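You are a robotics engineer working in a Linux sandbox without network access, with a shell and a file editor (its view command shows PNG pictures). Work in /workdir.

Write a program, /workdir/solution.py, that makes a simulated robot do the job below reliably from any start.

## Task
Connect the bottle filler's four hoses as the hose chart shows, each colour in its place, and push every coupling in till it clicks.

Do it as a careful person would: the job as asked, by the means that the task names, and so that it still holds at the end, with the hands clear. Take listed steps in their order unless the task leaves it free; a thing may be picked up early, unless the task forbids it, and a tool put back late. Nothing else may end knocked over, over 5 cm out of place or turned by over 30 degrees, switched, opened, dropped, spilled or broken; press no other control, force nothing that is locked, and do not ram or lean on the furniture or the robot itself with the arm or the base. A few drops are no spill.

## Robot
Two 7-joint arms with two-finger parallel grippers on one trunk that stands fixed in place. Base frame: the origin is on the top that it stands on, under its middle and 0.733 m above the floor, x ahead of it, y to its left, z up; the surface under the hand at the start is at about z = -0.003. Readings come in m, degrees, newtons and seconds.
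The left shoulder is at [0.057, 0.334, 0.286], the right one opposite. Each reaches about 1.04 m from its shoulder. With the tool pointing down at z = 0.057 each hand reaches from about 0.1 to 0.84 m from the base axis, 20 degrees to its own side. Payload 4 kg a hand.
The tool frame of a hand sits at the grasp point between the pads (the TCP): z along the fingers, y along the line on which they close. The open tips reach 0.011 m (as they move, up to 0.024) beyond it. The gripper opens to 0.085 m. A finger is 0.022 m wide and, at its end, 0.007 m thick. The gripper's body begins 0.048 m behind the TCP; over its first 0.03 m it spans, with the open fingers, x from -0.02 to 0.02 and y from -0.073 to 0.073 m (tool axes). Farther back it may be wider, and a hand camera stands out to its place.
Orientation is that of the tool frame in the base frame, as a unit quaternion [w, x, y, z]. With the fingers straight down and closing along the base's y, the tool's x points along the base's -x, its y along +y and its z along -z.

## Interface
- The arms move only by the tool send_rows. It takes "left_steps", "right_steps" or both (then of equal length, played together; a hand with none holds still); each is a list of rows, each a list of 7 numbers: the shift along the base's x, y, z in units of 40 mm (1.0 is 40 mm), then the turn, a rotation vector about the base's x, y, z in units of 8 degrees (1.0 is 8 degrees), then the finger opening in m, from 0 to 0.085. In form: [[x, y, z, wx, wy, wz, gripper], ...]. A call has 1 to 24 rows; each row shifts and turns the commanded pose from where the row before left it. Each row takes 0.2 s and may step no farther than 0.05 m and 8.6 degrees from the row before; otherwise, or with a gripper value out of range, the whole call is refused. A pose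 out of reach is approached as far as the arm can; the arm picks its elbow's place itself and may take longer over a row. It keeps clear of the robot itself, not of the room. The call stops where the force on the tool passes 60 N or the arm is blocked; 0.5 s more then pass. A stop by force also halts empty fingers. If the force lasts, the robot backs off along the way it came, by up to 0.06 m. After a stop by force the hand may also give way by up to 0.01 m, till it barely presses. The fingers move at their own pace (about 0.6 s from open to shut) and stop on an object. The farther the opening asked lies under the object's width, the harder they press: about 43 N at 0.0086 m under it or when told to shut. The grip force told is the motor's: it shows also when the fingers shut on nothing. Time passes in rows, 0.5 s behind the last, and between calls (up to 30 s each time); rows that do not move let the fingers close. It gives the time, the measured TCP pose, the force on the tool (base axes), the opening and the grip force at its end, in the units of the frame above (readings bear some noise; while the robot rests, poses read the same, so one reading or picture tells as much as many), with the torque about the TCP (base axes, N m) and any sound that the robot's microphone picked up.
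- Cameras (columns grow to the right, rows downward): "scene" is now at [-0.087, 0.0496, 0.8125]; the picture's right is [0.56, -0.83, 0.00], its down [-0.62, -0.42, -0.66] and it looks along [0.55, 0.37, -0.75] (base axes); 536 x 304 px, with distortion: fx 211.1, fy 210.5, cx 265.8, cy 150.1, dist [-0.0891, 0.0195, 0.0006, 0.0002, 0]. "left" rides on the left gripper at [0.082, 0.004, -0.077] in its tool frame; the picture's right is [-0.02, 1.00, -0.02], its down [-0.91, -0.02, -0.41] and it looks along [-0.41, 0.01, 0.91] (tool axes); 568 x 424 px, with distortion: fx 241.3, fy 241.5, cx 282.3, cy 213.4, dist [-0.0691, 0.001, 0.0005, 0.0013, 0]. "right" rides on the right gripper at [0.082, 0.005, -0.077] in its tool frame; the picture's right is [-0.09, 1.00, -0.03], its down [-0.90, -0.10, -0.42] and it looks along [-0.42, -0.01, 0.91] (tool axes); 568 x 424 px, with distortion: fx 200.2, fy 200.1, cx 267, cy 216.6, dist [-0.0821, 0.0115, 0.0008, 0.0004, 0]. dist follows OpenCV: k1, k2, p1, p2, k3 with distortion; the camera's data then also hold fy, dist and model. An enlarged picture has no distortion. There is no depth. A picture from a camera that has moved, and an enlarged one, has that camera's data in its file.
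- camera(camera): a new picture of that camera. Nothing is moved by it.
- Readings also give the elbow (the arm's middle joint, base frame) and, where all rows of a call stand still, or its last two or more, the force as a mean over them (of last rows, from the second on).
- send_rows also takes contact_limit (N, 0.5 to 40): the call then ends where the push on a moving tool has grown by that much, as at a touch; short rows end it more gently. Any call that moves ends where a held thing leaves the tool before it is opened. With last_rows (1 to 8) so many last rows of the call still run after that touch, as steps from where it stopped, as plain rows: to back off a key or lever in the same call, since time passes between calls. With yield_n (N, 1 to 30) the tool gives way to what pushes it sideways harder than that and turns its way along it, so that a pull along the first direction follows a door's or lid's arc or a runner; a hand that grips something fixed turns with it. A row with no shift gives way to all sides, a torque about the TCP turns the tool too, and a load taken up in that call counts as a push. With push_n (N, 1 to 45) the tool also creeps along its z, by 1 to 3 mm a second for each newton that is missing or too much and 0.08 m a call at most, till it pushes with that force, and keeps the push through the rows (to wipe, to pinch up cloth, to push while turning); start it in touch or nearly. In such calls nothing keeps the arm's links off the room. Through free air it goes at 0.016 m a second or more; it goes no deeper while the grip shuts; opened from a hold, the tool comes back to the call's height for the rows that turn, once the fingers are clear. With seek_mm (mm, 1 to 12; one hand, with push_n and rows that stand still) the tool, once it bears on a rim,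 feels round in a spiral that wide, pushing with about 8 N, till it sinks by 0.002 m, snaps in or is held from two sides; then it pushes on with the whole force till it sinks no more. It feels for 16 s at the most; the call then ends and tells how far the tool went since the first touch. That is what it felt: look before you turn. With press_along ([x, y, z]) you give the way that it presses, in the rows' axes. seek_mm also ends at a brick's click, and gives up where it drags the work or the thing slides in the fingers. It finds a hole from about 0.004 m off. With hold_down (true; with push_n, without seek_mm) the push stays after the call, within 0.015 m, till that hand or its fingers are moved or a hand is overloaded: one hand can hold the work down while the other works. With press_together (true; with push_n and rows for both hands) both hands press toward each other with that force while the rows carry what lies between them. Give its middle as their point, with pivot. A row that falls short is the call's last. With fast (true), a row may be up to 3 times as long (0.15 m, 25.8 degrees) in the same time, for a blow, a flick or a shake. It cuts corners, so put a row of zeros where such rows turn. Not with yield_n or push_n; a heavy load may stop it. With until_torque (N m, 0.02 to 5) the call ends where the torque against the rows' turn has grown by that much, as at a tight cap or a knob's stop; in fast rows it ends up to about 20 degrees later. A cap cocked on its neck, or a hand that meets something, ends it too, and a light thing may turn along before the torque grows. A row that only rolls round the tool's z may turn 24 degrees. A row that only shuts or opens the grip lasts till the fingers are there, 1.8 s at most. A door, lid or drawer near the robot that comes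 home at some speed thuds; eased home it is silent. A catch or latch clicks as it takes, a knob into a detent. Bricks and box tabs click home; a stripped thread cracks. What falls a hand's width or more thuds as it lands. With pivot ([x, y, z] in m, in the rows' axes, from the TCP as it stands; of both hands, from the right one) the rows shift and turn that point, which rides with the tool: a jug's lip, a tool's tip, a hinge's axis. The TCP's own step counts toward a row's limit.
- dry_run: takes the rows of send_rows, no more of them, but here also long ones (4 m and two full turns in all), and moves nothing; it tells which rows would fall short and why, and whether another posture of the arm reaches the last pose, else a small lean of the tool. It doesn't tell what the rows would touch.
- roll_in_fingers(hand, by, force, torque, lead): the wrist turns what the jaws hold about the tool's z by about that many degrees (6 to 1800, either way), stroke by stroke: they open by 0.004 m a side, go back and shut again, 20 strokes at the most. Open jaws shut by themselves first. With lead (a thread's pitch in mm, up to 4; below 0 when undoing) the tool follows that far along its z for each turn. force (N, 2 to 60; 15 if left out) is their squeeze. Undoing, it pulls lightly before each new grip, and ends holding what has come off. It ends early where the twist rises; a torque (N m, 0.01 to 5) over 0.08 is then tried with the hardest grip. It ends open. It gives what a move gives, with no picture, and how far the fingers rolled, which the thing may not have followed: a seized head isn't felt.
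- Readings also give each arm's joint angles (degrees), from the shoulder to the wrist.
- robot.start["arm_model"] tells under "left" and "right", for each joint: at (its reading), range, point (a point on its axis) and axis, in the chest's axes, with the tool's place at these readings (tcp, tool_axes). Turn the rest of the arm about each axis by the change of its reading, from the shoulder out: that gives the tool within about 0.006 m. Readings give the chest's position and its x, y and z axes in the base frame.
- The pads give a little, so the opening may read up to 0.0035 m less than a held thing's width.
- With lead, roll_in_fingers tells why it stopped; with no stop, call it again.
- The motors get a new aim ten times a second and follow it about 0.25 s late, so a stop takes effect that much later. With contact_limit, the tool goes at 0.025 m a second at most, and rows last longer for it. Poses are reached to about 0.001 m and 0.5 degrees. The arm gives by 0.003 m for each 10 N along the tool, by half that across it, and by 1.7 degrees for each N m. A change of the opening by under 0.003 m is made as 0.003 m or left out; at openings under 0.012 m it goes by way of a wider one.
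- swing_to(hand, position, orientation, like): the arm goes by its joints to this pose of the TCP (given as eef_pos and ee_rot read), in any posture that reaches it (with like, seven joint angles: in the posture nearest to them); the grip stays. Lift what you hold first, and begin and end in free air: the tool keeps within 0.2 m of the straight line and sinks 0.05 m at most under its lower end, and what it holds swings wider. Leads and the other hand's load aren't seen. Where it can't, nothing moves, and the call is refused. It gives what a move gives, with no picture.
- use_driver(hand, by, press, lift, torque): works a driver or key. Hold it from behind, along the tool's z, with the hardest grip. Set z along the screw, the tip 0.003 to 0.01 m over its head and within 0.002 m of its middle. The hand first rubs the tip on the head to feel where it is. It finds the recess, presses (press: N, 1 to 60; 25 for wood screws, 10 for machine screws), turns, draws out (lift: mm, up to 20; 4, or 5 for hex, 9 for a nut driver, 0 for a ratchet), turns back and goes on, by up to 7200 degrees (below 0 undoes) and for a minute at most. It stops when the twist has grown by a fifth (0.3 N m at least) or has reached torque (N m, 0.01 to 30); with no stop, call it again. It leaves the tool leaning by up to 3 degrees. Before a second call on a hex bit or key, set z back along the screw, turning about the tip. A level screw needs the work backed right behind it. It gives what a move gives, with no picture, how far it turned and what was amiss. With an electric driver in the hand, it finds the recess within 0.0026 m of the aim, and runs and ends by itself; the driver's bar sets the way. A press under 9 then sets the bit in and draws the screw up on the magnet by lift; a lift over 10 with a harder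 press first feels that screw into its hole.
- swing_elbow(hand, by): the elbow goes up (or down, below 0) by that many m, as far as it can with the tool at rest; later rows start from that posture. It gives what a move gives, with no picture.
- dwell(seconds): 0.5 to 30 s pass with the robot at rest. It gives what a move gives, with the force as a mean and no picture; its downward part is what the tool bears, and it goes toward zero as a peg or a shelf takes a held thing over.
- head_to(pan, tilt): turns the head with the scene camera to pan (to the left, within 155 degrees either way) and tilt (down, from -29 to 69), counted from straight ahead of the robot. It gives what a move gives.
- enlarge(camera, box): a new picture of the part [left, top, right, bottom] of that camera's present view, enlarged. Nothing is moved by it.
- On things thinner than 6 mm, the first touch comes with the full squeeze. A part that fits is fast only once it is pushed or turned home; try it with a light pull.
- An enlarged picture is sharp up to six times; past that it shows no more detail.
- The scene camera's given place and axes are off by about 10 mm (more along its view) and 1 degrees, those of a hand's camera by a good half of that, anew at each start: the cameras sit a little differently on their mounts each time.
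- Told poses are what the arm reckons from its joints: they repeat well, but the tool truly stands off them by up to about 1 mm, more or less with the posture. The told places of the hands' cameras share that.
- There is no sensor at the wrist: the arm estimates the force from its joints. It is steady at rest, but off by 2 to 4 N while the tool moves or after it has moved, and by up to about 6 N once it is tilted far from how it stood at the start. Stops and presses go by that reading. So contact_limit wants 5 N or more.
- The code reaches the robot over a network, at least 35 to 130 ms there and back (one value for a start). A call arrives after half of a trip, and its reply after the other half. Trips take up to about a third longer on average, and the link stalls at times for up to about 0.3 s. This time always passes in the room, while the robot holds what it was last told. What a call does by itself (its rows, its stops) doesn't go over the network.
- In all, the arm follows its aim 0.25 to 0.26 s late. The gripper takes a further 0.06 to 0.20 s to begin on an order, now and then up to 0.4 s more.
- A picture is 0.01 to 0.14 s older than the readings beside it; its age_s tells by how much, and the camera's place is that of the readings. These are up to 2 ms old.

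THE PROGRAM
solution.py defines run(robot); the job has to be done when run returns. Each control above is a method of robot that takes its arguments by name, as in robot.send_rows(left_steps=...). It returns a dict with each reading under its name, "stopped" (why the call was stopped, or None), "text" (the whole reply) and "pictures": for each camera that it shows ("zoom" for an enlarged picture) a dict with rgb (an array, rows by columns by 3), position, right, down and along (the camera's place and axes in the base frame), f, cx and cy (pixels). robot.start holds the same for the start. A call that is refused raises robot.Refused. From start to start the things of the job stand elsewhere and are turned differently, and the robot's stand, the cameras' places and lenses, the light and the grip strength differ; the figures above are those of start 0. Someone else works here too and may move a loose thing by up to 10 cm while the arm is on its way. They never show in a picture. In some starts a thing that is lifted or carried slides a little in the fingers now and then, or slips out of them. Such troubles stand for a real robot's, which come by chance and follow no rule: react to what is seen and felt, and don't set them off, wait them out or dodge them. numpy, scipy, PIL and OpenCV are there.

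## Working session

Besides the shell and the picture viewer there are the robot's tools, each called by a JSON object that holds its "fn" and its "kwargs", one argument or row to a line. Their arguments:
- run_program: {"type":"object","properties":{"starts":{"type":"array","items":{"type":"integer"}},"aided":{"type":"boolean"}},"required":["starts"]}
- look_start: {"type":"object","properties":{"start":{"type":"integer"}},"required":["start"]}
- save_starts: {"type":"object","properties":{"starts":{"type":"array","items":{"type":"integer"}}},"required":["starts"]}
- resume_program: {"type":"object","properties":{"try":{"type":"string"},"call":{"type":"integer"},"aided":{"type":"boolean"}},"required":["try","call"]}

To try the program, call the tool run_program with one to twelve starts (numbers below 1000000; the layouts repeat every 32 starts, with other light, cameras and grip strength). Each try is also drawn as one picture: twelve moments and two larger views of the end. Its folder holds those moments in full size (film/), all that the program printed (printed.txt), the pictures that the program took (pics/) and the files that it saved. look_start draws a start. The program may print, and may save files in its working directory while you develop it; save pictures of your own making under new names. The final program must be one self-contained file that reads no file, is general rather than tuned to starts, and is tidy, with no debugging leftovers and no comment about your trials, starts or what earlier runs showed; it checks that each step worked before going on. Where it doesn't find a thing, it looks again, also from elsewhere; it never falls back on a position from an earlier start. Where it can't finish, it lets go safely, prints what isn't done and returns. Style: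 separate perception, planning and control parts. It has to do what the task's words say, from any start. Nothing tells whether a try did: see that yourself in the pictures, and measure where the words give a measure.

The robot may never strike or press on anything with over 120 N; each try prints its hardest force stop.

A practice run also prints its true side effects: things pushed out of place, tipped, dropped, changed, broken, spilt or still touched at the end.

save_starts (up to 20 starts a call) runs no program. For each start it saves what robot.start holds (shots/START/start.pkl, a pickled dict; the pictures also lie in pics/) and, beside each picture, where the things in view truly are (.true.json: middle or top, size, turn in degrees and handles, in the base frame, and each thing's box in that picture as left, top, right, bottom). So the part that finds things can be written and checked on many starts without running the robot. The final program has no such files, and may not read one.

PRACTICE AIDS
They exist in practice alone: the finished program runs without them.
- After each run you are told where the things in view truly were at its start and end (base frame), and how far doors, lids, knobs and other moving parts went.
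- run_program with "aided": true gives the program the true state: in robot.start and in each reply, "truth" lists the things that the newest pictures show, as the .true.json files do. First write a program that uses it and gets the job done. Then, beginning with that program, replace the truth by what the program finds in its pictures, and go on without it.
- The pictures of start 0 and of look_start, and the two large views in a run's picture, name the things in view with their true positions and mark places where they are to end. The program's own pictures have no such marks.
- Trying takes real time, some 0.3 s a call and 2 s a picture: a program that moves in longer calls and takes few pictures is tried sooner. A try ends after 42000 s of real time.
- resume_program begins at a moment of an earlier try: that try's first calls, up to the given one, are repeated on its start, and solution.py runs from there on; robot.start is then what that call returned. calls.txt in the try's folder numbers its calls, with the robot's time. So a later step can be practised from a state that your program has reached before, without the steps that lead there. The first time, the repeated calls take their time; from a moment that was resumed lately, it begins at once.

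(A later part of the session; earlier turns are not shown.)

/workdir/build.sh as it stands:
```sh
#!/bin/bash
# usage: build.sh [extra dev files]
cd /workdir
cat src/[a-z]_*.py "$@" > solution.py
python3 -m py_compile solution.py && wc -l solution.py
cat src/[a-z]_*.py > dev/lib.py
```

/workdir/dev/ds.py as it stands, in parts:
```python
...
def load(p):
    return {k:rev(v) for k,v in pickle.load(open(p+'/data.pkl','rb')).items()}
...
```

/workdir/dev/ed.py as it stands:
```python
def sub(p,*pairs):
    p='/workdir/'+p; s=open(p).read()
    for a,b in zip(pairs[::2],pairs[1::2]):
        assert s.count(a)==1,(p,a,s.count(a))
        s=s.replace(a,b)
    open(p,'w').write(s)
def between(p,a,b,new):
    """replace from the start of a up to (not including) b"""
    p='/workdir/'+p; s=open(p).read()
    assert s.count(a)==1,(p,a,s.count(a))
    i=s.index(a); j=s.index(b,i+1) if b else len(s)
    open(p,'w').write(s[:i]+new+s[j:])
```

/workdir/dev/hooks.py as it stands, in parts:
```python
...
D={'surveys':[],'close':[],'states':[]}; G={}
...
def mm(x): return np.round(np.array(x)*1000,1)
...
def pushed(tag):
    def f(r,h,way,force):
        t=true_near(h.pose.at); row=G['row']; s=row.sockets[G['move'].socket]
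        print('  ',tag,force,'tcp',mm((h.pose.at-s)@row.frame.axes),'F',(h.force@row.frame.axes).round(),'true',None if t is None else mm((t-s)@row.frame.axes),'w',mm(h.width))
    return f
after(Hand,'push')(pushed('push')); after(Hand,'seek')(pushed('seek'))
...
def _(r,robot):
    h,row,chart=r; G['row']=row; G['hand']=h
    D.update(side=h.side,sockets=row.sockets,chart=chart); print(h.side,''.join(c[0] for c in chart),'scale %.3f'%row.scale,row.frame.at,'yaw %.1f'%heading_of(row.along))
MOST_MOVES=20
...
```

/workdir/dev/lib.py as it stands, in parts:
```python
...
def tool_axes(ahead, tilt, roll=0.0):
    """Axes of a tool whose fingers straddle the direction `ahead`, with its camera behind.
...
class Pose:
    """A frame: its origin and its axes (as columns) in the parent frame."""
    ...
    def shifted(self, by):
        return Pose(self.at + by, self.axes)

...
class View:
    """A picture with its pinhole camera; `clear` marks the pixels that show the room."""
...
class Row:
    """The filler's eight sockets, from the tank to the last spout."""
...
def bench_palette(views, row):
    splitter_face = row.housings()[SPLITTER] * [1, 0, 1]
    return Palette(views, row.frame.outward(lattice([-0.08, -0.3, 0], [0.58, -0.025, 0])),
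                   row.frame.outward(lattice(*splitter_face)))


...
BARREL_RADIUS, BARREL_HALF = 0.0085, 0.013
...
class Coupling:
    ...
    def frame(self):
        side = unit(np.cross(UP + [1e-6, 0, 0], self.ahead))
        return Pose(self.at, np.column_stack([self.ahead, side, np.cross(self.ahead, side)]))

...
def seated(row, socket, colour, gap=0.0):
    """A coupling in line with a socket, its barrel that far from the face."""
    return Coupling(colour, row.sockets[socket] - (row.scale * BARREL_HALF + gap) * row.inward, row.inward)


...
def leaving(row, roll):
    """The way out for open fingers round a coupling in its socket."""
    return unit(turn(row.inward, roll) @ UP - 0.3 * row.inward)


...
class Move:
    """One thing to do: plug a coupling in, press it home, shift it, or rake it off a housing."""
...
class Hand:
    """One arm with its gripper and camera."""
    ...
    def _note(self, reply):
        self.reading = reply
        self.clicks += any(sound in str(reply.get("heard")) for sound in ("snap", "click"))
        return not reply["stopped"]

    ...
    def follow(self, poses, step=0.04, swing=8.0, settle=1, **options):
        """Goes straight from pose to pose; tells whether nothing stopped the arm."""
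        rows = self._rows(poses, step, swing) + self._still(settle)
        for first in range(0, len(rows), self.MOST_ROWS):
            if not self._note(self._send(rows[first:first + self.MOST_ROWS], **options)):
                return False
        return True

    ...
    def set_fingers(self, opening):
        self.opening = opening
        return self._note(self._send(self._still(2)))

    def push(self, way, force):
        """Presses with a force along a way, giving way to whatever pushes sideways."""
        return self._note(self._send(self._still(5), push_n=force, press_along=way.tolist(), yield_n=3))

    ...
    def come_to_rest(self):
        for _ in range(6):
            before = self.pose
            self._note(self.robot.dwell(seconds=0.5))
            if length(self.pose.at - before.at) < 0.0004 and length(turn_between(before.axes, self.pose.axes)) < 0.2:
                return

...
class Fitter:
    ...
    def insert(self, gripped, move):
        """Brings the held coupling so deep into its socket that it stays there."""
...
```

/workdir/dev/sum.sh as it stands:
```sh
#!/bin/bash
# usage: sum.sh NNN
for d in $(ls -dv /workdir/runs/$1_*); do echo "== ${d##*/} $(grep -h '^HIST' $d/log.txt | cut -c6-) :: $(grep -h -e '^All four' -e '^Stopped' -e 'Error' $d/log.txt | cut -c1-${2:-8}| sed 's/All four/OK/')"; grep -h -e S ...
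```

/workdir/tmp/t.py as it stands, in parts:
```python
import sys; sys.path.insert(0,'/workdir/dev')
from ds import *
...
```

{"fn": "run_program", "kwargs": {
  "starts": [0,1,2,3,4,5,6,7],
  "aided": true
}}

```text
start 0: the program ran to its end; ended at 1103 s after 874 calls; force stops 0; side effects: none; picture: runs/017_start0/film.png
truly, at the start (base frame, m): red hose middle [0.508, -0.047, 0.002]; red hose coupling middle [0.329, -0.034, 0.006], turned 90.0 degrees; red hose coupling middle [0.688, -0.066, 0.006], turned -96.0 degrees; blue hose middle [0.538, 0.018, 0.002]; blue hose coupling middle [0.357, 0.035, 0.006], turned 82.0 degrees; blue hose coupling middle [0.718, 0.025, 0.006], turned -86.0 degrees; yellow hose middle [0.698, 0.161, 0.003]; yellow hose coupling middle [0.517, 0.151, 0.005], turned -89.0 degrees; green hose middle [0.412, 0.109, 0.002]; green hose coupling middle [0.232, 0.089, 0.006], turned -84.0 degrees; green hose coupling middle [0.593, 0.119, 0.006], turned 92.0 degrees; hose chart middle [0.514, 0.464, 0.261], turned 0.0 degrees
truly, at the end (base frame, m): red hose middle [0.329, 0.079, 0.045]; red hose coupling middle [0.271, 0.176, 0.052], turned -75.0 degrees; red hose coupling middle [0.375, 0.177, 0.052], turned 6.0 degrees; blue hose middle [0.473, 0.08, 0.042]; blue hose coupling middle [0.437, 0.177, 0.052], turned 18.0 degrees; blue hose coupling middle [0.511, 0.178, 0.052], turned 2.0 degrees; yellow hose middle [0.672, 0.094, 0.048]; yellow hose coupling middle [0.566, 0.179, 0.052], turned -179.0 degrees; yellow hose coupling middle [0.772, 0.18, 0.052], turned 179.0 degrees; green hose middle [0.656, 0.083, 0.041]; green hose coupling middle [0.62, 0.179, 0.052], turned -180.0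 degrees; green hose coupling middle [0.7, 0.179, 0.052], turned -178.0 degrees; small empty bottle middle [0.659, 0.33, 0.051], turned 172.0 degrees; small empty bottle middle [0.803, 0.307, 0.051], turned -163.0 degrees; hose chart middle [0.514, 0.464, 0.261], turned 0.0 degrees; stove wick middle [0.915, 0.036, 0.032], turned 174.0 degrees

start 1: the program ran to its end; ended at 1098 s after 873 calls; force stops 0; side effects: none; picture: runs/017_start1/film.png
truly, at the start (base frame, m): red hose middle [0.431, -0.007, -0.003]; red hose coupling middle [0.254, 0.02, 0.0], turned 83.0 degrees; red hose coupling middle [0.609, -0.035, 0.0], turned -103.0 degrees; blue hose middle [0.592, -0.016, -0.002]; blue hose coupling middle [0.412, -0.02, 0.001], turned -51.0 degrees; blue hose coupling middle [0.772, -0.015, 0.0], turned 91.0 degrees; yellow hose middle [0.706, 0.053, -0.003]; yellow hose coupling middle [0.526, 0.052, 0.0], turned 94.0 degrees; yellow hose coupling middle [0.886, 0.064, 0.0], turned 103.0 degrees; green hose middle [0.519, 0.172, -0.002]; green hose coupling middle [0.34, 0.172, 0.002], turned 103.0 degrees; green hose coupling middle [0.696, 0.143, 0.0], turned -104.0 degrees; hose chart middle [0.541, 0.47, 0.243], turned 3.0 degrees
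truly, at the end (base frame, m): red hose middle [0.376, 0.079, 0.036]; red hose coupling middle [0.312, 0.172, 0.045], turned -142.0 degrees; red hose coupling middle [0.417, 0.178, 0.044], turned 4.0 degrees; blue hose middle [0.526, 0.088, 0.035]; blue hose coupling middle [0.477, 0.181, 0.044], turned -176.0 degrees; blue hose coupling middle [0.555, 0.185, 0.044], turned -175.0 degrees; yellow hose middle [0.742, 0.06, 0.015]; yellow hose coupling middle [0.591, -0.022, 0.0], turned -71.0 degrees; yellow hose coupling middle [0.811, 0.201, 0.044], turned -176.0 degrees; green hose middle [0.533, 0.152, -0.002]; green hose coupling middle [0.36, 0.177, 0.001], turned 69.0 degrees; green hose coupling middle [0.701, 0.088, 0.0], turned -113.0 degrees; hose chart middle [0.541, 0.47, 0.243], turned 3.0 degrees; small empty bottle middle [0.759, 0.342, 0.046], turned -175.0 degrees

start 2: the program ran to its end; ended at 1182 s after 953 calls; force stops 0; side effects: none; picture: runs/017_start2/film.png
truly, at the start (base frame, m): red hose middle [0.503, -0.26, 0.002]; red hose coupling middle [0.329, -0.222, 0.005], turned 81.0 degrees; red hose coupling middle [0.675, -0.307, 0.005], turned -105.0 degrees; blue hose middle [0.387, -0.176, 0.002]; blue hose coupling middle [0.211, -0.154, 0.005], turned 66.0 degrees; blue hose coupling middle [0.566, -0.181, 0.005], turned -93.0 degrees; yellow hose middle [0.58, -0.141, 0.002]; yellow hose coupling middle [0.415, -0.074, 0.005], turned -110.0 degrees; yellow hose coupling middle [0.74, -0.222, 0.005], turned 64.0 degrees; green hose middle [0.519, -0.048, 0.002]; green hose coupling middle [0.341, -0.046, 0.005], turned -82.0 degrees; green hose coupling middle [0.697, -0.057, 0.005], turned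 88.0 degrees; hose chart middle [0.545, 0.263, 0.256], turned -5.0 degrees; small empty bottle middle [0.693, 0.052, 0.053], turned -169.0 degrees; small empty bottle middle [0.822, 0.047, 0.053], turned -126.0 degrees
truly, at the end (base frame, m): red hose middle [0.33, -0.098, 0.038]; red hose coupling middle [0.278, 0.002, 0.048], turned 178.0 degrees; red hose coupling middle [0.384, -0.007, 0.048], turned -5.0 degrees; blue hose middle [0.482, -0.111, 0.039]; blue hose coupling middle [0.441, -0.012, 0.048], turned -15.0 degrees; blue hose coupling middle [0.522, -0.019, 0.048], turned -1.0 degrees; yellow hose middle [0.671, -0.114, 0.044]; yellow hose coupling middle [0.572, -0.023, 0.048], turned -12.0 degrees; yellow hose coupling middle [0.775, -0.039, 0.048], turned 176.0 degrees; green hose middle [0.663, -0.125, 0.036]; green hose coupling middle [0.622, -0.027, 0.048], turned -5.0 degrees; green hose coupling middle [0.708, -0.034, 0.048], turned -179.0 degrees; small empty bottle middle [0.693, 0.052, 0.053], turned -169.0 degrees; hose chart middle [0.545, 0.263, 0.256], turned -5.0 degrees

start 3: the program ran to its end; ended at 1230 s after 916 calls; force stops 1, the hardest at 69 N; side effects: none; picture: runs/017_start3/film.png
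truly, at the start (base frame, m): red hose middle [0.516, -0.109, 0.004]; red hose coupling middle [0.343, -0.058, 0.005], turned 70.0 degrees; red hose coupling middle [0.688, -0.144, 0.007], turned -90.0 degrees; blue hose middle [0.506, -0.143, 0.003]; blue hose coupling middle [0.327, -0.16, 0.005], turned 96.0 degrees; blue hose coupling middle [0.686, -0.128, 0.005], turned -73.0 degrees; yellow hose middle [0.664, 0.012, 0.002]; yellow hose coupling middle [0.488, -0.025, 0.005], turned -77.0 degrees; yellow hose coupling middle [0.841, 0.024, 0.005], turned 76.0 degrees; green hose middle [0.559, 0.062, 0.002]; green hose coupling middle [0.38, 0.039, 0.005], turned -86.0 degrees; green hose coupling middle [0.735, 0.079, 0.005], turned 79.0 degrees; hose chart middle [0.514, 0.388, 0.248], turned 5.0 degrees
truly, at the end (base frame, m): red hose middle [0.353, -0.009, 0.044]; red hose coupling middle [0.294, 0.084, 0.05], turned 2.0 degrees; red hose coupling middle [0.398, 0.092, 0.051], turned 10.0 degrees; blue hose middle [0.511, 0.004, 0.042]; blue hose coupling middle [0.459, 0.096, 0.05], turned 2.0 degrees; blue hose coupling middle [0.535, 0.104, 0.05], turned 8.0 degrees; yellow hose middle [0.7, 0.033, 0.05]; yellow hose coupling middle [0.588, 0.109, 0.05], turned -174.0 degrees; yellow hose coupling middle [0.793, 0.125, 0.051], turned -178.0 degrees; green hose middle [0.698, 0.021, 0.044]; green hose coupling middle [0.64, 0.113, 0.05], turned -173.0 degrees; green hose coupling middle [0.722, 0.119, 0.05], turned -175.0 degrees; stove wick middle [0.938, 0.002, 0.031], turned 175.0 degrees; stove wick middle [0.934, -0.04, 0.031], turned 175.0 degrees; narrow flame sleeve middle [0.936, 0.11, 0.044], turned -168.0 degrees; small empty bottle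 middle [0.774, 0.262, 0.052], turned 137.0 degrees

start 4: the program ran to its end; ended at 1202 s after 922 calls; force stops 0; side effects: none; picture: runs/017_start4/film.png
truly, at the start (base frame, m): red hose middle [0.512, -0.136, -0.003]; red hose coupling middle [0.349, -0.076, -0.001], turned 67.0 degrees; red hose coupling middle [0.674, -0.178, -0.002], turned -84.0 degrees; blue hose middle [0.458, -0.144, -0.003]; blue hose coupling middle [0.285, -0.171, -0.001], turned -107.0 degrees; blue hose coupling middle [0.632, -0.141, -0.001], turned 52.0 degrees; yellow hose middle [0.618, 0.011, -0.002]; yellow hose coupling middle [0.444, -0.031, -0.002], turned 104.0 degrees; yellow hose coupling middle [0.798, 0.03, -0.002], turned -87.0 degrees; green hose middle [0.493, 0.002, -0.005]; green hose coupling middle [0.316, 0.006, -0.001], turned 94.0 degrees; green hose coupling middle [0.665, -0.046, -0.001], turned -116.0 degrees; hose chart middle [0.552, 0.351, 0.242], turned 1.0 degrees
truly, at the end (base frame, m): red hose middle [0.369, -0.03, 0.034]; red hose coupling middle [0.31, 0.064, 0.044], turned 1.0 degrees; red hose coupling middle [0.414, 0.065, 0.044], turned 3.0 degrees; blue hose middle [0.518, -0.031, 0.034]; blue hose coupling middle [0.475, 0.066, 0.044], turned -171.0 degrees; blue hose coupling middle [0.552, 0.066, 0.044], turned 1.0 degrees; yellow hose middle [0.712, -0.018, 0.04]; yellow hose coupling middle [0.605, 0.064, 0.044], turned -5.0 degrees; yellow hose coupling middle [0.81, 0.069, 0.044], turned 1.0 degrees; green hose middle [0.705, -0.028, 0.031]; green hose coupling middle [0.657, 0.068, 0.044], turned -179.0 degrees; green hose coupling middle [0.74, 0.069, 0.043], turned -176.0 degrees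; small empty bottle middle [0.737, 0.138, 0.044], turned 140.0 degrees; hose chart middle [0.552, 0.351, 0.242], turned 1.0 degrees; small empty bottle middle [0.84, 0.227, 0.044], turned 157.0 degrees; stove wick middle [0.959, -0.11, 0.026], turned -179.0 degrees

start 5: the program ran to its end; ended at 1139 s after 871 calls; force stops 1, the hardest at 70 N; side effects: none; picture: runs/017_start5/film.png
truly, at the start (base frame, m): red hose middle [0.446, -0.109, -0.003]; red hose coupling middle [0.272, -0.071, 0.0], turned 81.0 degrees; red hose coupling middle [0.62, -0.148, 0.0], turned 84.0 degrees; blue hose middle [0.61, -0.079, -0.003]; blue hose coupling middle [0.432, -0.087, 0.0], turned -91.0 degrees; blue hose coupling middle [0.788, -0.071, 0.0], turned 95.0 degrees; yellow hose middle [0.677, 0.013, 0.0]; yellow hose coupling middle [0.506, 0.062, 0.0], turned 68.0 degrees; yellow hose coupling middle [0.848, -0.038, 0.0], turned -104.0 degrees; green hose middle [0.477, 0.026, -0.003]; green hose coupling middle [0.3, 0.012, 0.0], turned -89.0 degrees; green hose coupling middle [0.646, 0.074, 0.0], turned 126.0 degrees; hose chart middle [0.524, 0.378, 0.239], turned 2.0 degrees
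truly, at the end (base frame, m): red hose middle [0.337, -0.005, 0.038]; red hose coupling middle [0.291, 0.086, 0.04], turned 113.0 degrees; red hose coupling middle [0.398, 0.091, 0.041], turned 1.0 degrees; blue hose middle [0.506, 0.001, 0.03]; blue hose coupling middle [0.454, 0.095, 0.041], turned 3.0 degrees; blue hose coupling middle [0.539, 0.096, 0.04], turned 0.0 degrees; yellow hose middle [0.695, 0.021, 0.036]; yellow hose coupling middle [0.587, 0.099, 0.041], turned 3.0 degrees; yellow hose coupling middle [0.788, 0.108, 0.041], turned -2.0 degrees; green hose middle [0.688, -0.062, 0.015]; green hose coupling middle [0.608, -0.218, -0.009], turned 7.0 degrees; green hose coupling middle [0.724, 0.105, 0.041], turned 180.0 degrees; small empty bottle middle [0.719, 0.25, 0.048], turned -126.0 degrees; small empty bottle middle [0.829, 0.236, 0.048], turned -148.0 degrees; hose chart middle [0.524, 0.378, 0.239], turned 2.0 degrees; stove wick middle [0.966, -0.094, 0.026], turned -168.0 degrees

start 6: the program ran to its end; ended at 1036 s after 842 calls; force stops 0; side effects: none; picture: runs/017_start6/film.png
truly, at the start (base frame, m): red hose middle [0.452, -0.088, 0.001]; red hose coupling middle [0.272, -0.093, 0.004], turned 90.0 degrees; red hose coupling middle [0.631, -0.07, 0.004], turned -85.0 degrees; blue hose middle [0.438, 0.028, 0.002]; blue hose coupling middle [0.264, -0.018, 0.004], turned 108.0 degrees; blue hose coupling middle [0.617, 0.053, 0.004], turned -77.0 degrees; yellow hose middle [0.669, 0.006, 0.002]; yellow hose coupling middle [0.501, 0.073, 0.004], turned -111.0 degrees; yellow hose coupling middle [0.838, -0.057, 0.004], turned 69.0 degrees; green hose middle [0.525, -0.009, 0.001]; green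 hose coupling middle [0.354, -0.064, 0.004], turned 109.0 degrees; green hose coupling middle [0.701, 0.029, 0.004], turned -69.0 degrees; hose chart middle [0.564, 0.401, 0.247], turned -5.0 degrees
truly, at the end (base frame, m): red hose middle [0.351, 0.037, 0.041]; red hose coupling middle [0.295, 0.138, 0.05], turned -20.0 degrees; red hose coupling middle [0.399, 0.129, 0.05], turned -2.0 degrees; blue hose middle [0.562, 0.01, 0.031]; blue hose coupling middle [0.461, 0.123, 0.049], turned -1.0 degrees; blue hose coupling middle [0.729, 0.0, 0.008], turned -55.0 degrees; yellow hose middle [0.687, 0.021, 0.031]; yellow hose coupling middle [0.589, 0.113, 0.049], turned 174.0 degrees; yellow hose coupling middle [0.793, 0.093, 0.049], turned 175.0 degrees; green hose middle [0.654, 0.011, 0.052]; green hose coupling middle [0.642, 0.108, 0.049], turned 171.0 degrees; green hose coupling middle [0.722, 0.097, 0.049], turned 179.0 degrees; hose chart middle [0.564, 0.401, 0.247], turned -5.0 degrees

start 7: the program ran to its end; ended at 975 s after 769 calls; force stops 0; side effects: none; picture: runs/017_start7/film.png
truly, at the start (base frame, m): red hose middle [0.462, -0.126, 0.002]; red hose coupling middle [0.289, -0.113, 0.004], turned -68.0 degrees; red hose coupling middle [0.638, -0.151, 0.002], turned 83.0 degrees; blue hose middle [0.521, -0.108, 0.002]; blue hose coupling middle [0.342, -0.106, 0.002], turned 82.0 degrees; blue hose coupling middle [0.699, -0.094, 0.002], turned -80.0 degrees; yellow hose middle [0.695, 0.084, 0.0]; yellow hose coupling middle [0.517, 0.075, 0.003], turned -88.0 degrees; yellow hose coupling middle [0.872, 0.078, 0.003], turned 72.0 degrees; green hose middle [0.464, -0.026, 0.0]; green hose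 coupling middle [0.286, -0.007, 0.003], turned 87.0 degrees; green hose coupling middle [0.642, -0.031, 0.003], turned 102.0 degrees; hose chart middle [0.592, 0.384, 0.253], turned -1.0 degrees
truly, at the end (base frame, m): red hose middle [0.62, -0.064, 0.002]; red hose coupling middle [0.447, -0.072, 0.004], turned -64.0 degrees; red hose coupling middle [0.797, -0.078, 0.002], turned 85.0 degrees; blue hose middle [0.662, -0.03, 0.002]; blue hose coupling middle [0.487, -0.064, 0.002], turned 94.0 degrees; blue hose coupling middle [0.834, 0.019, 0.002], turned -70.0 degrees; yellow hose middle [0.56, 0.032, 0.0]; yellow hose coupling middle [0.382, 0.048, 0.003], turned -97.0 degrees; yellow hose coupling middle [0.735, 0.008, 0.003], turned 68.0 degrees; green hose middle [0.464, -0.025, 0.0]; green hose coupling middle [0.286, -0.007, 0.003], turned -99.0 degrees; green hose coupling middle [0.641, -0.024, 0.003], turned 95.0 degrees; stove wick middle [1.02, -0.085, 0.029], turned 167.0 degrees; narrow flame sleeve middle [1.027, 0.064, 0.038], turned -131.0 degrees; stove wick middle [1.01, -0.127, 0.029], turned 167.0 degrees; small empty bottle middle [0.849, 0.236, 0.049], turned 136.0 degrees
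```

```bash
cd /workdir; dev/sum.sh 017 100
```

```text
== 017_start0 plb2 plr0 plr1 plb3 prb3 ray ray shg shy! plg6 prg6 plg5 prg5 shy! shy ply7 pry7 ply4 pry4 :: Stopped: too many moves have failed. Not done: .
   STOP  5 : the arm was blocked [241 -30  66] [  0.15 -36.96   9.88]
   STOP  7 : the force on the tool changed by as much as was asked [ 264 -101   34] [0.  0.5 1.8]
   STOP  5 : the arm was blocked (hand on something outside) [496 -26  66] [ -3.58 -38.53   1.87]
   STOP  3 : the held thing left the tool [289 -25 102] [ 0.   0.7 -1. ]
== 017_start1 shy rag plb2 prb2 plb3 plr0 plr1 ply7 pry7 shy shy shy shy shy shy shy shy shy shy shy :: Stopped: too many moves have failed. Not done: yellow hose in splitter A, green hose in splitter B, 
   STOP  5 : the arm was blocked (hand on something outside) [493 -25  63] [ -1.86 -38.02   3.22]
== 017_start2 rag plb2 plb3 plr0 plr1 ply7 pry7 plg6 prg6 plg5 prg5 ply4 pry4 prr1! prr1! prr1! prr1! prr1! prr1! prr1! :: Stopped: too many moves have failed. Not done: red hose in pump IN.
== 017_start3 rag shy plb2 plr0 plb3 prb3 ply7 pry7! plr1 pry7! pry7! plg6 plg5 prg5 ply4 pry4 pry7! pry7! pry7! pry7 :: Stopped: too many moves have failed. Not done: .
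   STOP  1 : the force on the tool passed its limit at 69 N (the readings are from after the stop) [242 -24  64] [  5.21 -40.77   6.76]
   STOP  5 : the arm was blocked (hand on something outside) [497 -25  63] [ -3.22 -33.32   2.23]
   STOP  5 : the arm was blocked [497 -34  62] [ -4.74 -32.19   0.05]
   STOP  3 : the held thing left the tool [102 -24 103] [-1.6  2.2  0.8]
   STOP  5 : the arm was blocked [497 -35  63] [ -4.13 -33.25   1.22]
== 017_start4 ray plb2 prb2 plr0 prr0 plr1 plb3 ply7 pry7 plg6 prg6 plg5 prg5 ply4 pry4! pry4! pry4! pry4! pry4! pry4! :: Stopped: too many moves have failed. Not done: yellow hose in splitter A.
   STOP  5 : the arm was blocked (hand on something outside) [497 -25  65] [ -3.54 -37.9    1.11]
   STOP  5 : the arm was blocked [498 -30  61] [ -4.34 -36.87   0.98]
   STOP  5 : the arm was blocked (hand on something outside) [429 -25  65] [ -2.54 -43.18   3.05]
== 017_start5 plb2 plb3 plr0 plr1 prr1 shy rag ply7 pry7 shg! shg shy! shg! ply4! plg6! shg plg6 prg6 ply4 pry4 :: Stopped: too many moves have failed. Not done: green hose in splitter B.
   STOP  5 : the arm was blocked (hand on something outside) [494 -24  58] [ -5.64 -38.39   1.04]
   STOP  6 : the force on the tool changed by as much as was asked [ 21 -80  40] [-1.3  1.   5.8]
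   STOP  5 : the force on the tool passed its limit at 70 N (the readings are from after the stop) [  23 -114  161] [ -2.    6.9 -17. ]
   STOP stopped : the held thing left the tool [  79 -113  169] [-1.1 -1.4 -1.7]
   SWING False [   2.   54.  -49.   34. -150.  -96.   63.] [  -2.   64.  -81.   84. -140.  -83.   94.]
== 017_start6 plr0 plr1 plg6 plg5 shy ply7 ply4 plb2 plb3! plb3! shb! shb! plb3! plb3! plb3! shb! plb3! shb! :: Stopped: too many moves have failed. Not done: blue hose in splitter IN.
   STOP  6 : the force on the tool changed by as much as was asked [420 -91  38] [ 1.  -0.3  4. ]
   STOP  17 : the arm was blocked [ 415 -152   47] [-2.1  5.6 -1.5]
   STOP  24 : the arm was blocked [287 -75  87] [ 9.4 -0.7 -2.5]
   STOP  4 : the held thing left the tool [ 283 -101  203] [-1.6 -0.9 -0.2]
   STOP  6 : the force on the tool changed by as much as was asked [414 -99  50] [0.2 0.8 2.4]
== 017_start7 shb ray shy shb shb shb shb shb shb shb shb shb shb shb shb shb shb shb shb shb :: Stopped: too many moves have failed. Not done: red hose in tank OUT, red hose in pump IN, blue hose 
```

```bash
cd /workdir && sed -n '/^S0 /,/^S1 /p;/^S3 /,/^S5 /p' runs/017_start0/log.txt | cut -c1-400; echo; grep -n -A22 'plan plug red(.*>1' runs/017_start2/log.txt | cut -c1-200 | head -40
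```

```text
S0 t77 r(41,-26,1)h-3p0 r(6,-22,1)h177p-0 b(9,-15,1)h170p-0 b(44,-16,1)h6p-1 y(61,-1,1)h8p0 y(25,-4,1)h-179p-0 g(-4,-10,1)h-174p-0 g(32,-7,1)h0p0 | gaps 
  plan plug blue(9,-15,1)>2 c1.5 g0.0 t25 r0/0 | plug red(6,-22,1)>0 c3.4 g0.0 t25 r0/0 | rake yellow(25,-4,1)>-1 c5.8 g0.0 t0.0 r0.0/0.0 | plug green(32,-7,1)>6 c6.4 g0.2 t25 r7/-12
   close 0 m0.89 d [ 0.5  0.4 -0. ] dp 0 dh -1 true-found [1.1 0.1 0.1]
   shut 16.8 of 17.1 [-1. -2.  1.]
   nose 1 -0.2 w 16.8 true-guess [ 0.3 -0.  -1.2]
   pre 0 tcp [ -0.4 -42.9  17.8] F [-0.  1. -0.] true [ -0.7 -28.9  -0.9] w 16.8
   STOP stopped in row 3 (right hand): it sank and bears again, or is held from two sides; the commanded pose is now the measured one [167 -29  74] [-1.25 -6.37  2.26]
   seek 16 tcp [  0.3 -28.7  19.5] F [-1. -6.  2.] true [ -0.6 -15.9   0.1] w 16.8
   TEXT time: 107.5 / left_eef_pos: [0.3003, 0.3076, 0.4991] / left_ee_rot: [0.001, -0.001, 1.0, 0.0] / left_force: [0.8, 0.6, 0.6] / left_mean force: [0.86, 0.76, 0.54] / left_moment: [-0.03, 0.18, 0.13] / left_width: 0.0853 / left_grasp_force: 0.1 / left_joint angles: [-84.8, 19.2, -121.9, 76.6, 17.7, 112.8, 148.3] / left_elbow: [0.0569, 0.4641, 0.6849] / right_eef_pos: [0.438, 0.1592, 0.0714] /
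   gap 5.2
   push 21 tcp [  0.2 -27.4  19.6] F [ -3. -16.   5.] true [ -0.6 -14.9   0.1] w 16.8
   heard snap 110.6
   push 26 tcp [  0.3 -23.4  19.5] F [ -3. -22.   3.] true [ -0.6 -10.9   0.1] w 16.8
  => ok [2] [2]
S1 t134 r(41,-26,1)h-3p0 r(6,-22,1)h177p0 b(41,-21,1)h-10p-0 y(61,-1,1)h8p-0 y(25,-4,1)h180p-0 g(-4,-10,1)h-173p0 g(32,-7,1)h-0p0 | gaps 2:-
S3 t268 b(41,-21,1)h-13p0 y(61,-1,1)h7p0 y(25,-4,1)h-179p-0 g(-4,-10,1)h-173p-0 g(32,-7,1)h-1p0 | gaps 0:-0.5 1:-0.0 2:-
  plan plug blue(41,-21,1)>3 c4.0 g0.0 t25 r0/0 | rake yellow(25,-4,1)>-1 c6.0 g0.0 t0.0 r0.0/0.0 | plug green(32,-7,1)>6 c8.3 g0.4 t17 r7/-12
   close 6 m1.00 d [-0.4 -0.8 -0.1] dp -0 dh 1 true-found [0.1 0.2 0.1]
   shut 15.1 of 17.1 [-1. -0.  1.]
   nose 7 -0.4 w 15.7 true-guess [-1.  -0.4 -0.6]
   pre 0 tcp [  0.4 -42.9  18.8] F [-0.  1.  0.] true [ -0.1 -30.3  -0. ] w 15.7
   STOP stopped in row 3 (right hand): it sank and bears again, or is held from two sides; the commanded pose is now the measured one [242 -27  76] [-1.3  -9.33  0.81]
   seek 16 tcp [  1.  -27.4  21. ] F [-1. -9.  1.] true [  0.  -16.3   1. ] w 15.7
   gap 4.8
   push 21 tcp [  1.1 -27.1  21.1] F [ -4. -17.   3.] true [  0.  -16.3   1. ] w 15.1
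   push 26 tcp [  1.1 -26.9  21.1] F [ -4. -25.   3.] true [  0.  -16.3   1. ] w 15.7
   gap 4.7
   shut 15.7 of 17.1 [1. 1. 1.]
   push 24 tcp [ -0.3 -31.6   9.8] F [ -4. -19.   5.] true [ -1.  -15.3  -0. ] w 15.1
   push 30 tcp [ -0.4 -31.5  10.1] F [ -5. -28.   4.] true [ -1.  -15.3   1. ] w 15.1
   push 35 tcp [ -0.4 -31.3  10.5] F [ -4. -32.   5.] true [ -1.  -15.3   1. ] w 15.1
   push 40 tcp [ -0.3 -30.9  11. ] F [ -2. -35.   8.] true [ -1.  -15.3   1. ] w 15.1
   STOP stopped in row 5 (right hand): the arm was blocked; the commanded pose is now the measured one [241 -30  66] [  0.15 -36.96   9.88]
   push 45 tcp [ -0.2 -30.1  11.6] F [ -0. -37.  10.] true [ -1.  -15.3   1. ] w 15.1
  => ok [0, 1, 2, 3] [0, 1, 2]
S4 t342 y(61,-1,1)h8p0 y(25,-4,1)h176p-0 g(-4,-10,1)h-173p-0 g(32,-7,1)h-1p0 | gaps 0:-0.5 1:-0.1 2:- 3:3.3?
  plan press blue(24,-2,5)>3 c0.0 g0.0 t48 r0/0.0 | rake yellow(25,-4,1)>-1 c5.9 g0.0 t0.0 r0.0/0.0 | plug green(32,-7,1)>6 c9.0 g0.2 t25 r7/-12
   shut 15.1 of 17.1 [ 1. -0.  0.]
   push 24 tcp [  0.1 -35.8   9.1] F [ -3. -19.   4.] true [  0.  -15.3   1. ] w 15.1
   push 30 tcp [  0.2 -35.8   9.3] F [ -2. -29.   3.] true [  0.  -15.3   1. ] w 15.1
   push 35 tcp [  0.1 -36.    9.4] F [ -2. -34.   3.] true [  0.  -15.3   1. ] w 15.1
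   push 40 tcp [  0.  -35.9   9.5] F [ -2. -39.   3.] true [  0.  -15.3   1. ] w 15.7
   heard snap 362.2
   push 45 tcp [  0.2 -31.4   9.2] F [ -1. -40.   4.] true [  0.1 -10.3  -0. ] w 15.7
  => ok [0, 1, 2, 3] [0, 1, 2, 3]
S5 t387 y(61,-1,1)h7p0 y(25,-4,1)h177p-0 g(-4,-10,1)h-174p-0 g(32,-7,1)h-1p0 | gaps 0:-0.4 1:0.2 2:- 3:-0.3

54:  plan plug red(17,-30,1)>1 c0.9 g0.0 t25 r0/0 | plug yellow(48,-19,1)>7 c5.3 g0.0 t25 r0/-6 | plug green(42,-11,1)>6 c6.2 g0.0 t25 r0/0 | plug yellow(15,-7,1)>4 c12.4 g1.5 t17 r-7/0
55-   close 6 m1.00 d [ 0.4  0.4 -0. ] dp 0 dh -0 true-found [ 0.6  0.2 -0.3]
56-   shut 15.1 of 15.8 [-1. -1.  4.]
57-   nose 7 0.4 w 14.3 true-guess [-0.3 -0.5 -0.4]
58-   pre 0 tcp [  0.1 -40.6  19. ] F [-1. -0.  1.] true [  0.2 -28.3  -0.9] w 14.3
59-   STOP stopped in row 3 (right hand): it sank and bears again, or is held from two sides; the commanded pose is now the measured one [107 -27  72] [-1.23 -9.94  1.54]
60-   seek 16 tcp [  0.9 -27.5  21.4] F [ -0. -10.   2.] true [  1.2 -16.2   1.1] w 14.3
61-   gap 5.5
62-   push 21 tcp [  0.8 -27.   21.7] F [ -2. -18.   4.] true [  1.2 -16.2   1.1] w 14.3
63-   push 26 tcp [  0.7 -26.7  21.7] F [ -2. -25.   3.] true [  1.2 -16.2   1.1] w 14.3
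64-   gap 5.2
65-   shut 14.9 of 15.8 [-0. -2.  1.]
66-   push 24 tcp [  1.7 -29.5   9.3] F [ -1. -20.   5.] true [  1.  -14.2   0.1] w 14.3
67-   push 30 tcp [  1.6 -29.3   9.5] F [ -2. -29.   4.] true [  1.  -14.2   1.1] w 14.3
68-   heard snap 378.9
69-   push 35 tcp [  1.7 -25.4   9.5] F [ -3. -31.   3.] true [  0.8 -11.2   0.1] w 14.3
70-  => ok [0, 1, 2, 3] [0, 1, 2, 3]
71-S5 t408 y(48,-19,1)h-22p0 y(14,-7,1)h-108p-7 g(42,-11,1)h-7p-0 g(8,-5,1)h180p-0 | gaps 0:1.2 1:-1.2 2:- 3:-0.2
72-  plan plug yellow(48,-19,1)>7 c4.6 g0.0 t25 r0/-6 | plug green(42,-11,1)>6 c7.3 g0.0 t25 r0/0
73-   close 8 m1.00 d [-0.1  0.5 -0. ] dp 0 dh -0 true-found [ 1.  -0.6 -0.5]
74-   touch short 1.0
75-   shut 15.7 of 15.8 [-0.  0.  3.]
76-   nose 9 -1.6 w 15.7 true-guess [-1.3 -0.2 -0.9]
```

```bash
cd /workdir && awk '$2>296 && $2<330' runs/017_start0/calls.txt | tr '\n' ';'; grep -h -A1 '^   heard' runs/017_*/log.txt | grep -e push -e seek | awk '{print $1,$2}' | sort | uniq -c; grep -h TEXT runs/017_start0/log.txt | cut -c400-; grep -h 'heard' runs/017_*/log.txt | awk '{print $2,$3}' | sed 's/ [0-9.]*$//' | sort | uniq -c
```

```text
225 300.7 s send_rows;226 302.2 s send_rows;227 303.8 s send_rows;228 304.8 s dwell;229 306.5 s send_rows;230 306.6 s dry_run;231 308.5 s send_rows;232 309.5 s send_rows;233 310.6 s send_rows;234 312.1 s send_rows;235 313.7 s send_rows;236 315.2 s send_rows;237 316.8 s send_rows;238 318.8 s send_rows;239 319.8 s dwell;240 321.0 s send_rows;241 322.1 s send_rows;242 322.1 s dry_run;243 324.4 s send_rows;244 327.4 s swing_to;245 329.2 s send_rows;      1 push 21
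      6 push 24
      6 push 26
     15 push 30
      7 push 35
      6 push 40
      7 push 45
/ right_ee_rot: [-0.139, 0.693, -0.692, -0.149] / right_force: [-0.4, -0.4, -0.1] / right_mean force: [-1.25, -6.37, 2.26] / right_moment: [0.13, 0.0, 0.06] / right_width: 0.0168 / right_grasp_force: 43.2 / right_joint angles: [20.9, 54.5, -41.4, 87.0, -151.1, -32.6, 24.2] / right_elbow: [0.38, -0.2151, 0.5339] / right joints allow a turn about the tool's z of: [210.0, -180.0] / the right tool went since the first touch: [0.0, 0.0054, 0.001] / chest position: [0.0001, 0.0, 0.2857] / chest axes: [[1.0, 0.0001, 0.0], [-0.0001, 1.0, 0.0], [0.0, 0.0, 
     50 snap
```

```bash
cd /workdir && cat > dev/resume.py <<'E'

def resumed(robot,run_dir):
    """hand,row,chart,palette for a resumed try"""
    sys.path.insert(0,'/workdir/dev'); import ds
    E=pickle.load(open(f'/workdir/runs/{run_dir}/data.pkl','rb'))
    n=int(run_dir.split('start')[1])
    st=E.get('start') or pickle.load(open(f'/workdir/shots/{n}/start.pkl','rb'))
    class R: pass
    r=R(); r.start=st; h=Hand(r,E['side']); h.robot=robot
    if 'camera_error' in E: h.camera_error=Pose(E['camera_error']['at'],E['camera_error']['axes'])
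    row=Row(E['sockets']); G['row']=row; G['hand']=h
    h._note(robot.dwell(seconds=0.5))
    h.opening=0.0 if h.reading[h.side+'_grasp_force']>10 else min(h.width,0.085)
    D.update(side=h.side,sockets=row.sockets,chart=E['chart'],start=st,camera_error=h.camera_error)
    views=[View(v.rgb,v.clear,Pose(v.camera.at,v.camera.axes),v.focal,v.centre) for v in ds.rev(E['surveys'][0])]
    return h,row,E['chart'],bench_palette(views,row),E
E
cat > tmp/e.py <<'E'
import sys; sys.path.insert(0,'/workdir/dev')
from ed import *
sub('dev/hooks.py',"D.update(side=h.side,sockets=row.sockets,chart=chart);","D.update(side=h.side,sockets=row.sockets,chart=chart,camera_error=h.camera_error,start={k:v for k,v in robot.start.items()});",
"'w',mm(h.width))\n    return f","'w',mm(h.width),'M',(np.array(h.reading[h.side+'_moment'])@row.frame.axes).round(2),'tilt %.1f yaw %.1f'%(np.degrees(np.arcsin(h.pose.axes[:,2]@row.inward)),np.degrees(np.arcsin(h.pose.axes[:,1]@row.inward))))\n    return f")
E
python3 tmp/e.py; cat > tmp/x.py <<'E'

def run(robot):
    h,row,chart,pal,E=resumed(robot,'017_start0')
    sock=3; G['move']=Move('press',None,None,[],0,sock)
    show=lambda tag: pushed(tag)(0,h,0,0)
    show('start'); h.set_fingers(0.025); show('open')
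    c=seated(row,sock,'',0.004)
    axes=tool_axes(c.ahead,48,0)
    corner=c.at-(BARREL_HALF*row.scale+0.003)*c.ahead
    pose=Pose(corner-axes@[-0.011,0,0.024],axes); print('want',mm((pose.at-row.sockets[sock])@row.frame.axes))
    h.follow([pose],step=0.005,swing=5); show('f1'); h.come_to_rest(); show('rest'); h.follow([pose]); show('f2')
    h.set_fingers(0.012); show('cage')
    robot.enlarge(camera='right',box=[180,200,380,380])
    for f in (10,15,20,23,26,29,32,35,38,41,45):
        h.push(row.inward,f)
        if h.clicks: break
    robot.enlarge(camera='right',box=[180,200,380,380])
    h.come_to_rest(); show('end')
    h.set_fingers(0.025); h.follow([h.pose.shifted(0.05*leaving(row,0))])
E
./build.sh dev/hooks.py dev/resume.py tmp/x.py
```

```text
1788 solution.py
```

{"fn": "resume_program", "kwargs": {
  "try": "017_start0",
  "call": 227,
  "aided": true
}}

```text
start 0: the program ran to its end; ended at 334 s after 22 calls; force stops 0; side effects: none; picture: runs/018_start0/film.png
truly, at the start (base frame, m): red hose middle [0.508, -0.047, 0.002]; red hose coupling middle [0.329, -0.034, 0.006], turned 90.0 degrees; red hose coupling middle [0.688, -0.066, 0.006], turned -96.0 degrees; blue hose middle [0.538, 0.018, 0.002]; blue hose coupling middle [0.357, 0.035, 0.006], turned 82.0 degrees; blue hose coupling middle [0.718, 0.025, 0.006], turned -86.0 degrees; yellow hose middle [0.698, 0.161, 0.003]; yellow hose coupling middle [0.517, 0.151, 0.005], turned -89.0 degrees; green hose middle [0.412, 0.109, 0.002]; green hose coupling middle [0.232, 0.089, 0.006], turned -84.0 degrees; green hose coupling middle [0.593, 0.119, 0.006], turned 92.0 degrees; hose chart middle [0.514, 0.464, 0.261], turned 0.0 degrees
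truly, at the end (base frame, m): red hose middle [0.329, 0.079, 0.045]; red hose coupling middle [0.271, 0.176, 0.052], turned -75.0 degrees; red hose coupling middle [0.375, 0.177, 0.052], turned 6.0 degrees; blue hose middle [0.479, 0.078, 0.042]; blue hose coupling middle [0.437, 0.177, 0.052], turned -51.0 degrees; blue hose coupling middle [0.512, 0.175, 0.052], turned 2.0 degrees; yellow hose middle [0.698, 0.161, 0.003]; yellow hose coupling middle [0.517, 0.151, 0.005], turned -89.0 degrees; green hose middle [0.412, 0.109, 0.002]; green hose coupling middle [0.232, 0.089, 0.006], turned -84.0 degrees; green hose coupling middle [0.593, 0.119, 0.006], turned 92.0 degrees; small empty bottle middle [0.659, 0.33, 0.051], turned 172.0 degrees; hose chart middle [0.514, 0.464, 0.261], turned 0.0 degrees; small empty bottle middle [0.803, 0.307, 0.051], turned -163.0 degrees; stove wick middle [0.915, 0.036, 0.032], turned 174.0 degrees; stove wick middle [0.91, -0.007, 0.032], turned 174.0 degrees
[ 0.1  -0.18  0.26] tilt 19.9 yaw -0.9
   open 0 tcp [  1.1 -27.   21.3] F [-1. -1.  0.] true [  0.  -16.3  -0. ] w 25.2 M [ 0.2  -0.19  0.08] tilt 19.9 yaw -0.9
want [ -0.  -58.4   7.9]
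   f1 0 tcp [ -3.9 -44.6  12.1] F [1. 1. 0.] true [  0.  -16.3  -0. ] w 25.2 M [-0.04  0.07  0.24] tilt 49.1 yaw -0.3
   rest 0 tcp [ -3.9 -44.4  12.1] F [1. 1. 0.] true [  0.  -16.3  -0. ] w 25.2 M [-0.03  0.08  0.23] tilt 49.1 yaw -0.3
   f2 0 tcp [ -0.1 -58.1   6.8] F [-2.  1.  1.] true [  0.  -16.3  -0. ] w 25.2 M [-0.05 -0.22 -0.1 ] tilt 48.1 yaw 0.0
   cage 0 tcp [  0.3 -58.7   6.8] F [-2.  0.  0.] true [  0.  -16.3  -0. ] w 12.5 M [ 0.09 -0.22 -0.12] tilt 48.1 yaw 0.0
   push 10 tcp [  1.5 -57.4   5.6] F [-3. -9.  0.] true [  1.  -16.3  -1. ] w 13.3 M [ 0.02 -0.22 -0.08] tilt 47.6 yaw 0.3
   push 15 tcp [  1.7 -57.1   5.2] F [ -4. -14.   1.] true [  1.  -16.3  -1. ] w 13.3 M [-0.07 -0.18  0.  ] tilt 47.4 yaw 0.2
   push 20 tcp [  1.8 -57.    5.1] F [ -5. -20.   2.] true [  1.  -16.3  -1. ] w 13.6 M [-0.07 -0.18  0.05] tilt 47.3 yaw 0.2
   push 23 tcp [  1.8 -56.7   5. ] F [ -5. -22.   2.] true [  1.  -16.3  -1. ] w 13.6 M [-0.14 -0.09  0.11] tilt 46.7 yaw -0.4
   push 26 tcp [  1.8 -56.4   5.1] F [ -3. -25.   2.] true [  1.  -16.3  -1. ] w 13.6 M [-0.16  0.02  0.21] tilt 46.2 yaw -0.8
   STOP stopped in row 5 (right hand): the held thing left the tool; the commanded pose is now the measured one [242 -55  59] [ -1.89 -27.12   2.89]
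   push 29 tcp [  1.3 -55.9   4.8] F [ -2. -27.   3.] true [ -1.  -15.3  -1. ] w 11.9 M [-0.27  0.11  0.24] tilt 44.8 yaw -1.7
   push 32 tcp [  2.3 -54.8   4.7] F [ -4. -23.   7.] true [ -1.  -15.3  -2. ] w 12.8 M [-0.33  0.09  0.47] tilt 43.5 yaw -2.5
   push 35 tcp [  2.2 -54.3   5. ] F [ -1. -31.   6.] true [ -1.  -15.3  -2. ] w 13.3 M [-0.4  -0.01  0.26] tilt 42.0 yaw -3.1
   push 38 tcp [  1.1 -25.7  14.6] F [  0. -26.   6.] true [  0.  -14.3  -1. ] w 15.9 M [-0.11 -0.21 -0.31] tilt 43.9 yaw -3.3
   push 41 tcp [  1.5 -24.7  15.2] F [ -4. -27.   8.] true [  0.  -14.3  -1. ] w 15.9 M [-0.37 -0.2  -0.44] tilt 41.9 yaw -2.6
   push 45 tcp [  1.1 -23.8  16.2] F [ -1. -36.  11.] true [  0.  -14.3  -0. ] w 15.7 M [-0.22 -0.32 -0.57] tilt 39.1 yaw -1.9
   end 0 tcp [  1.1 -23.8  16.3] F [ -0. -35.  10.] true [  0.  -14.3  -0. ] w 15.7 M [-0.26 -0.29 -0.58] tilt 39.0 yaw -2.0
   STOP stopped in row 2 (right hand): the arm was blocked (hand on something outside); the commanded pose is now the measured one [243 -24  71] [  2.7  -34.69   8.52]
```

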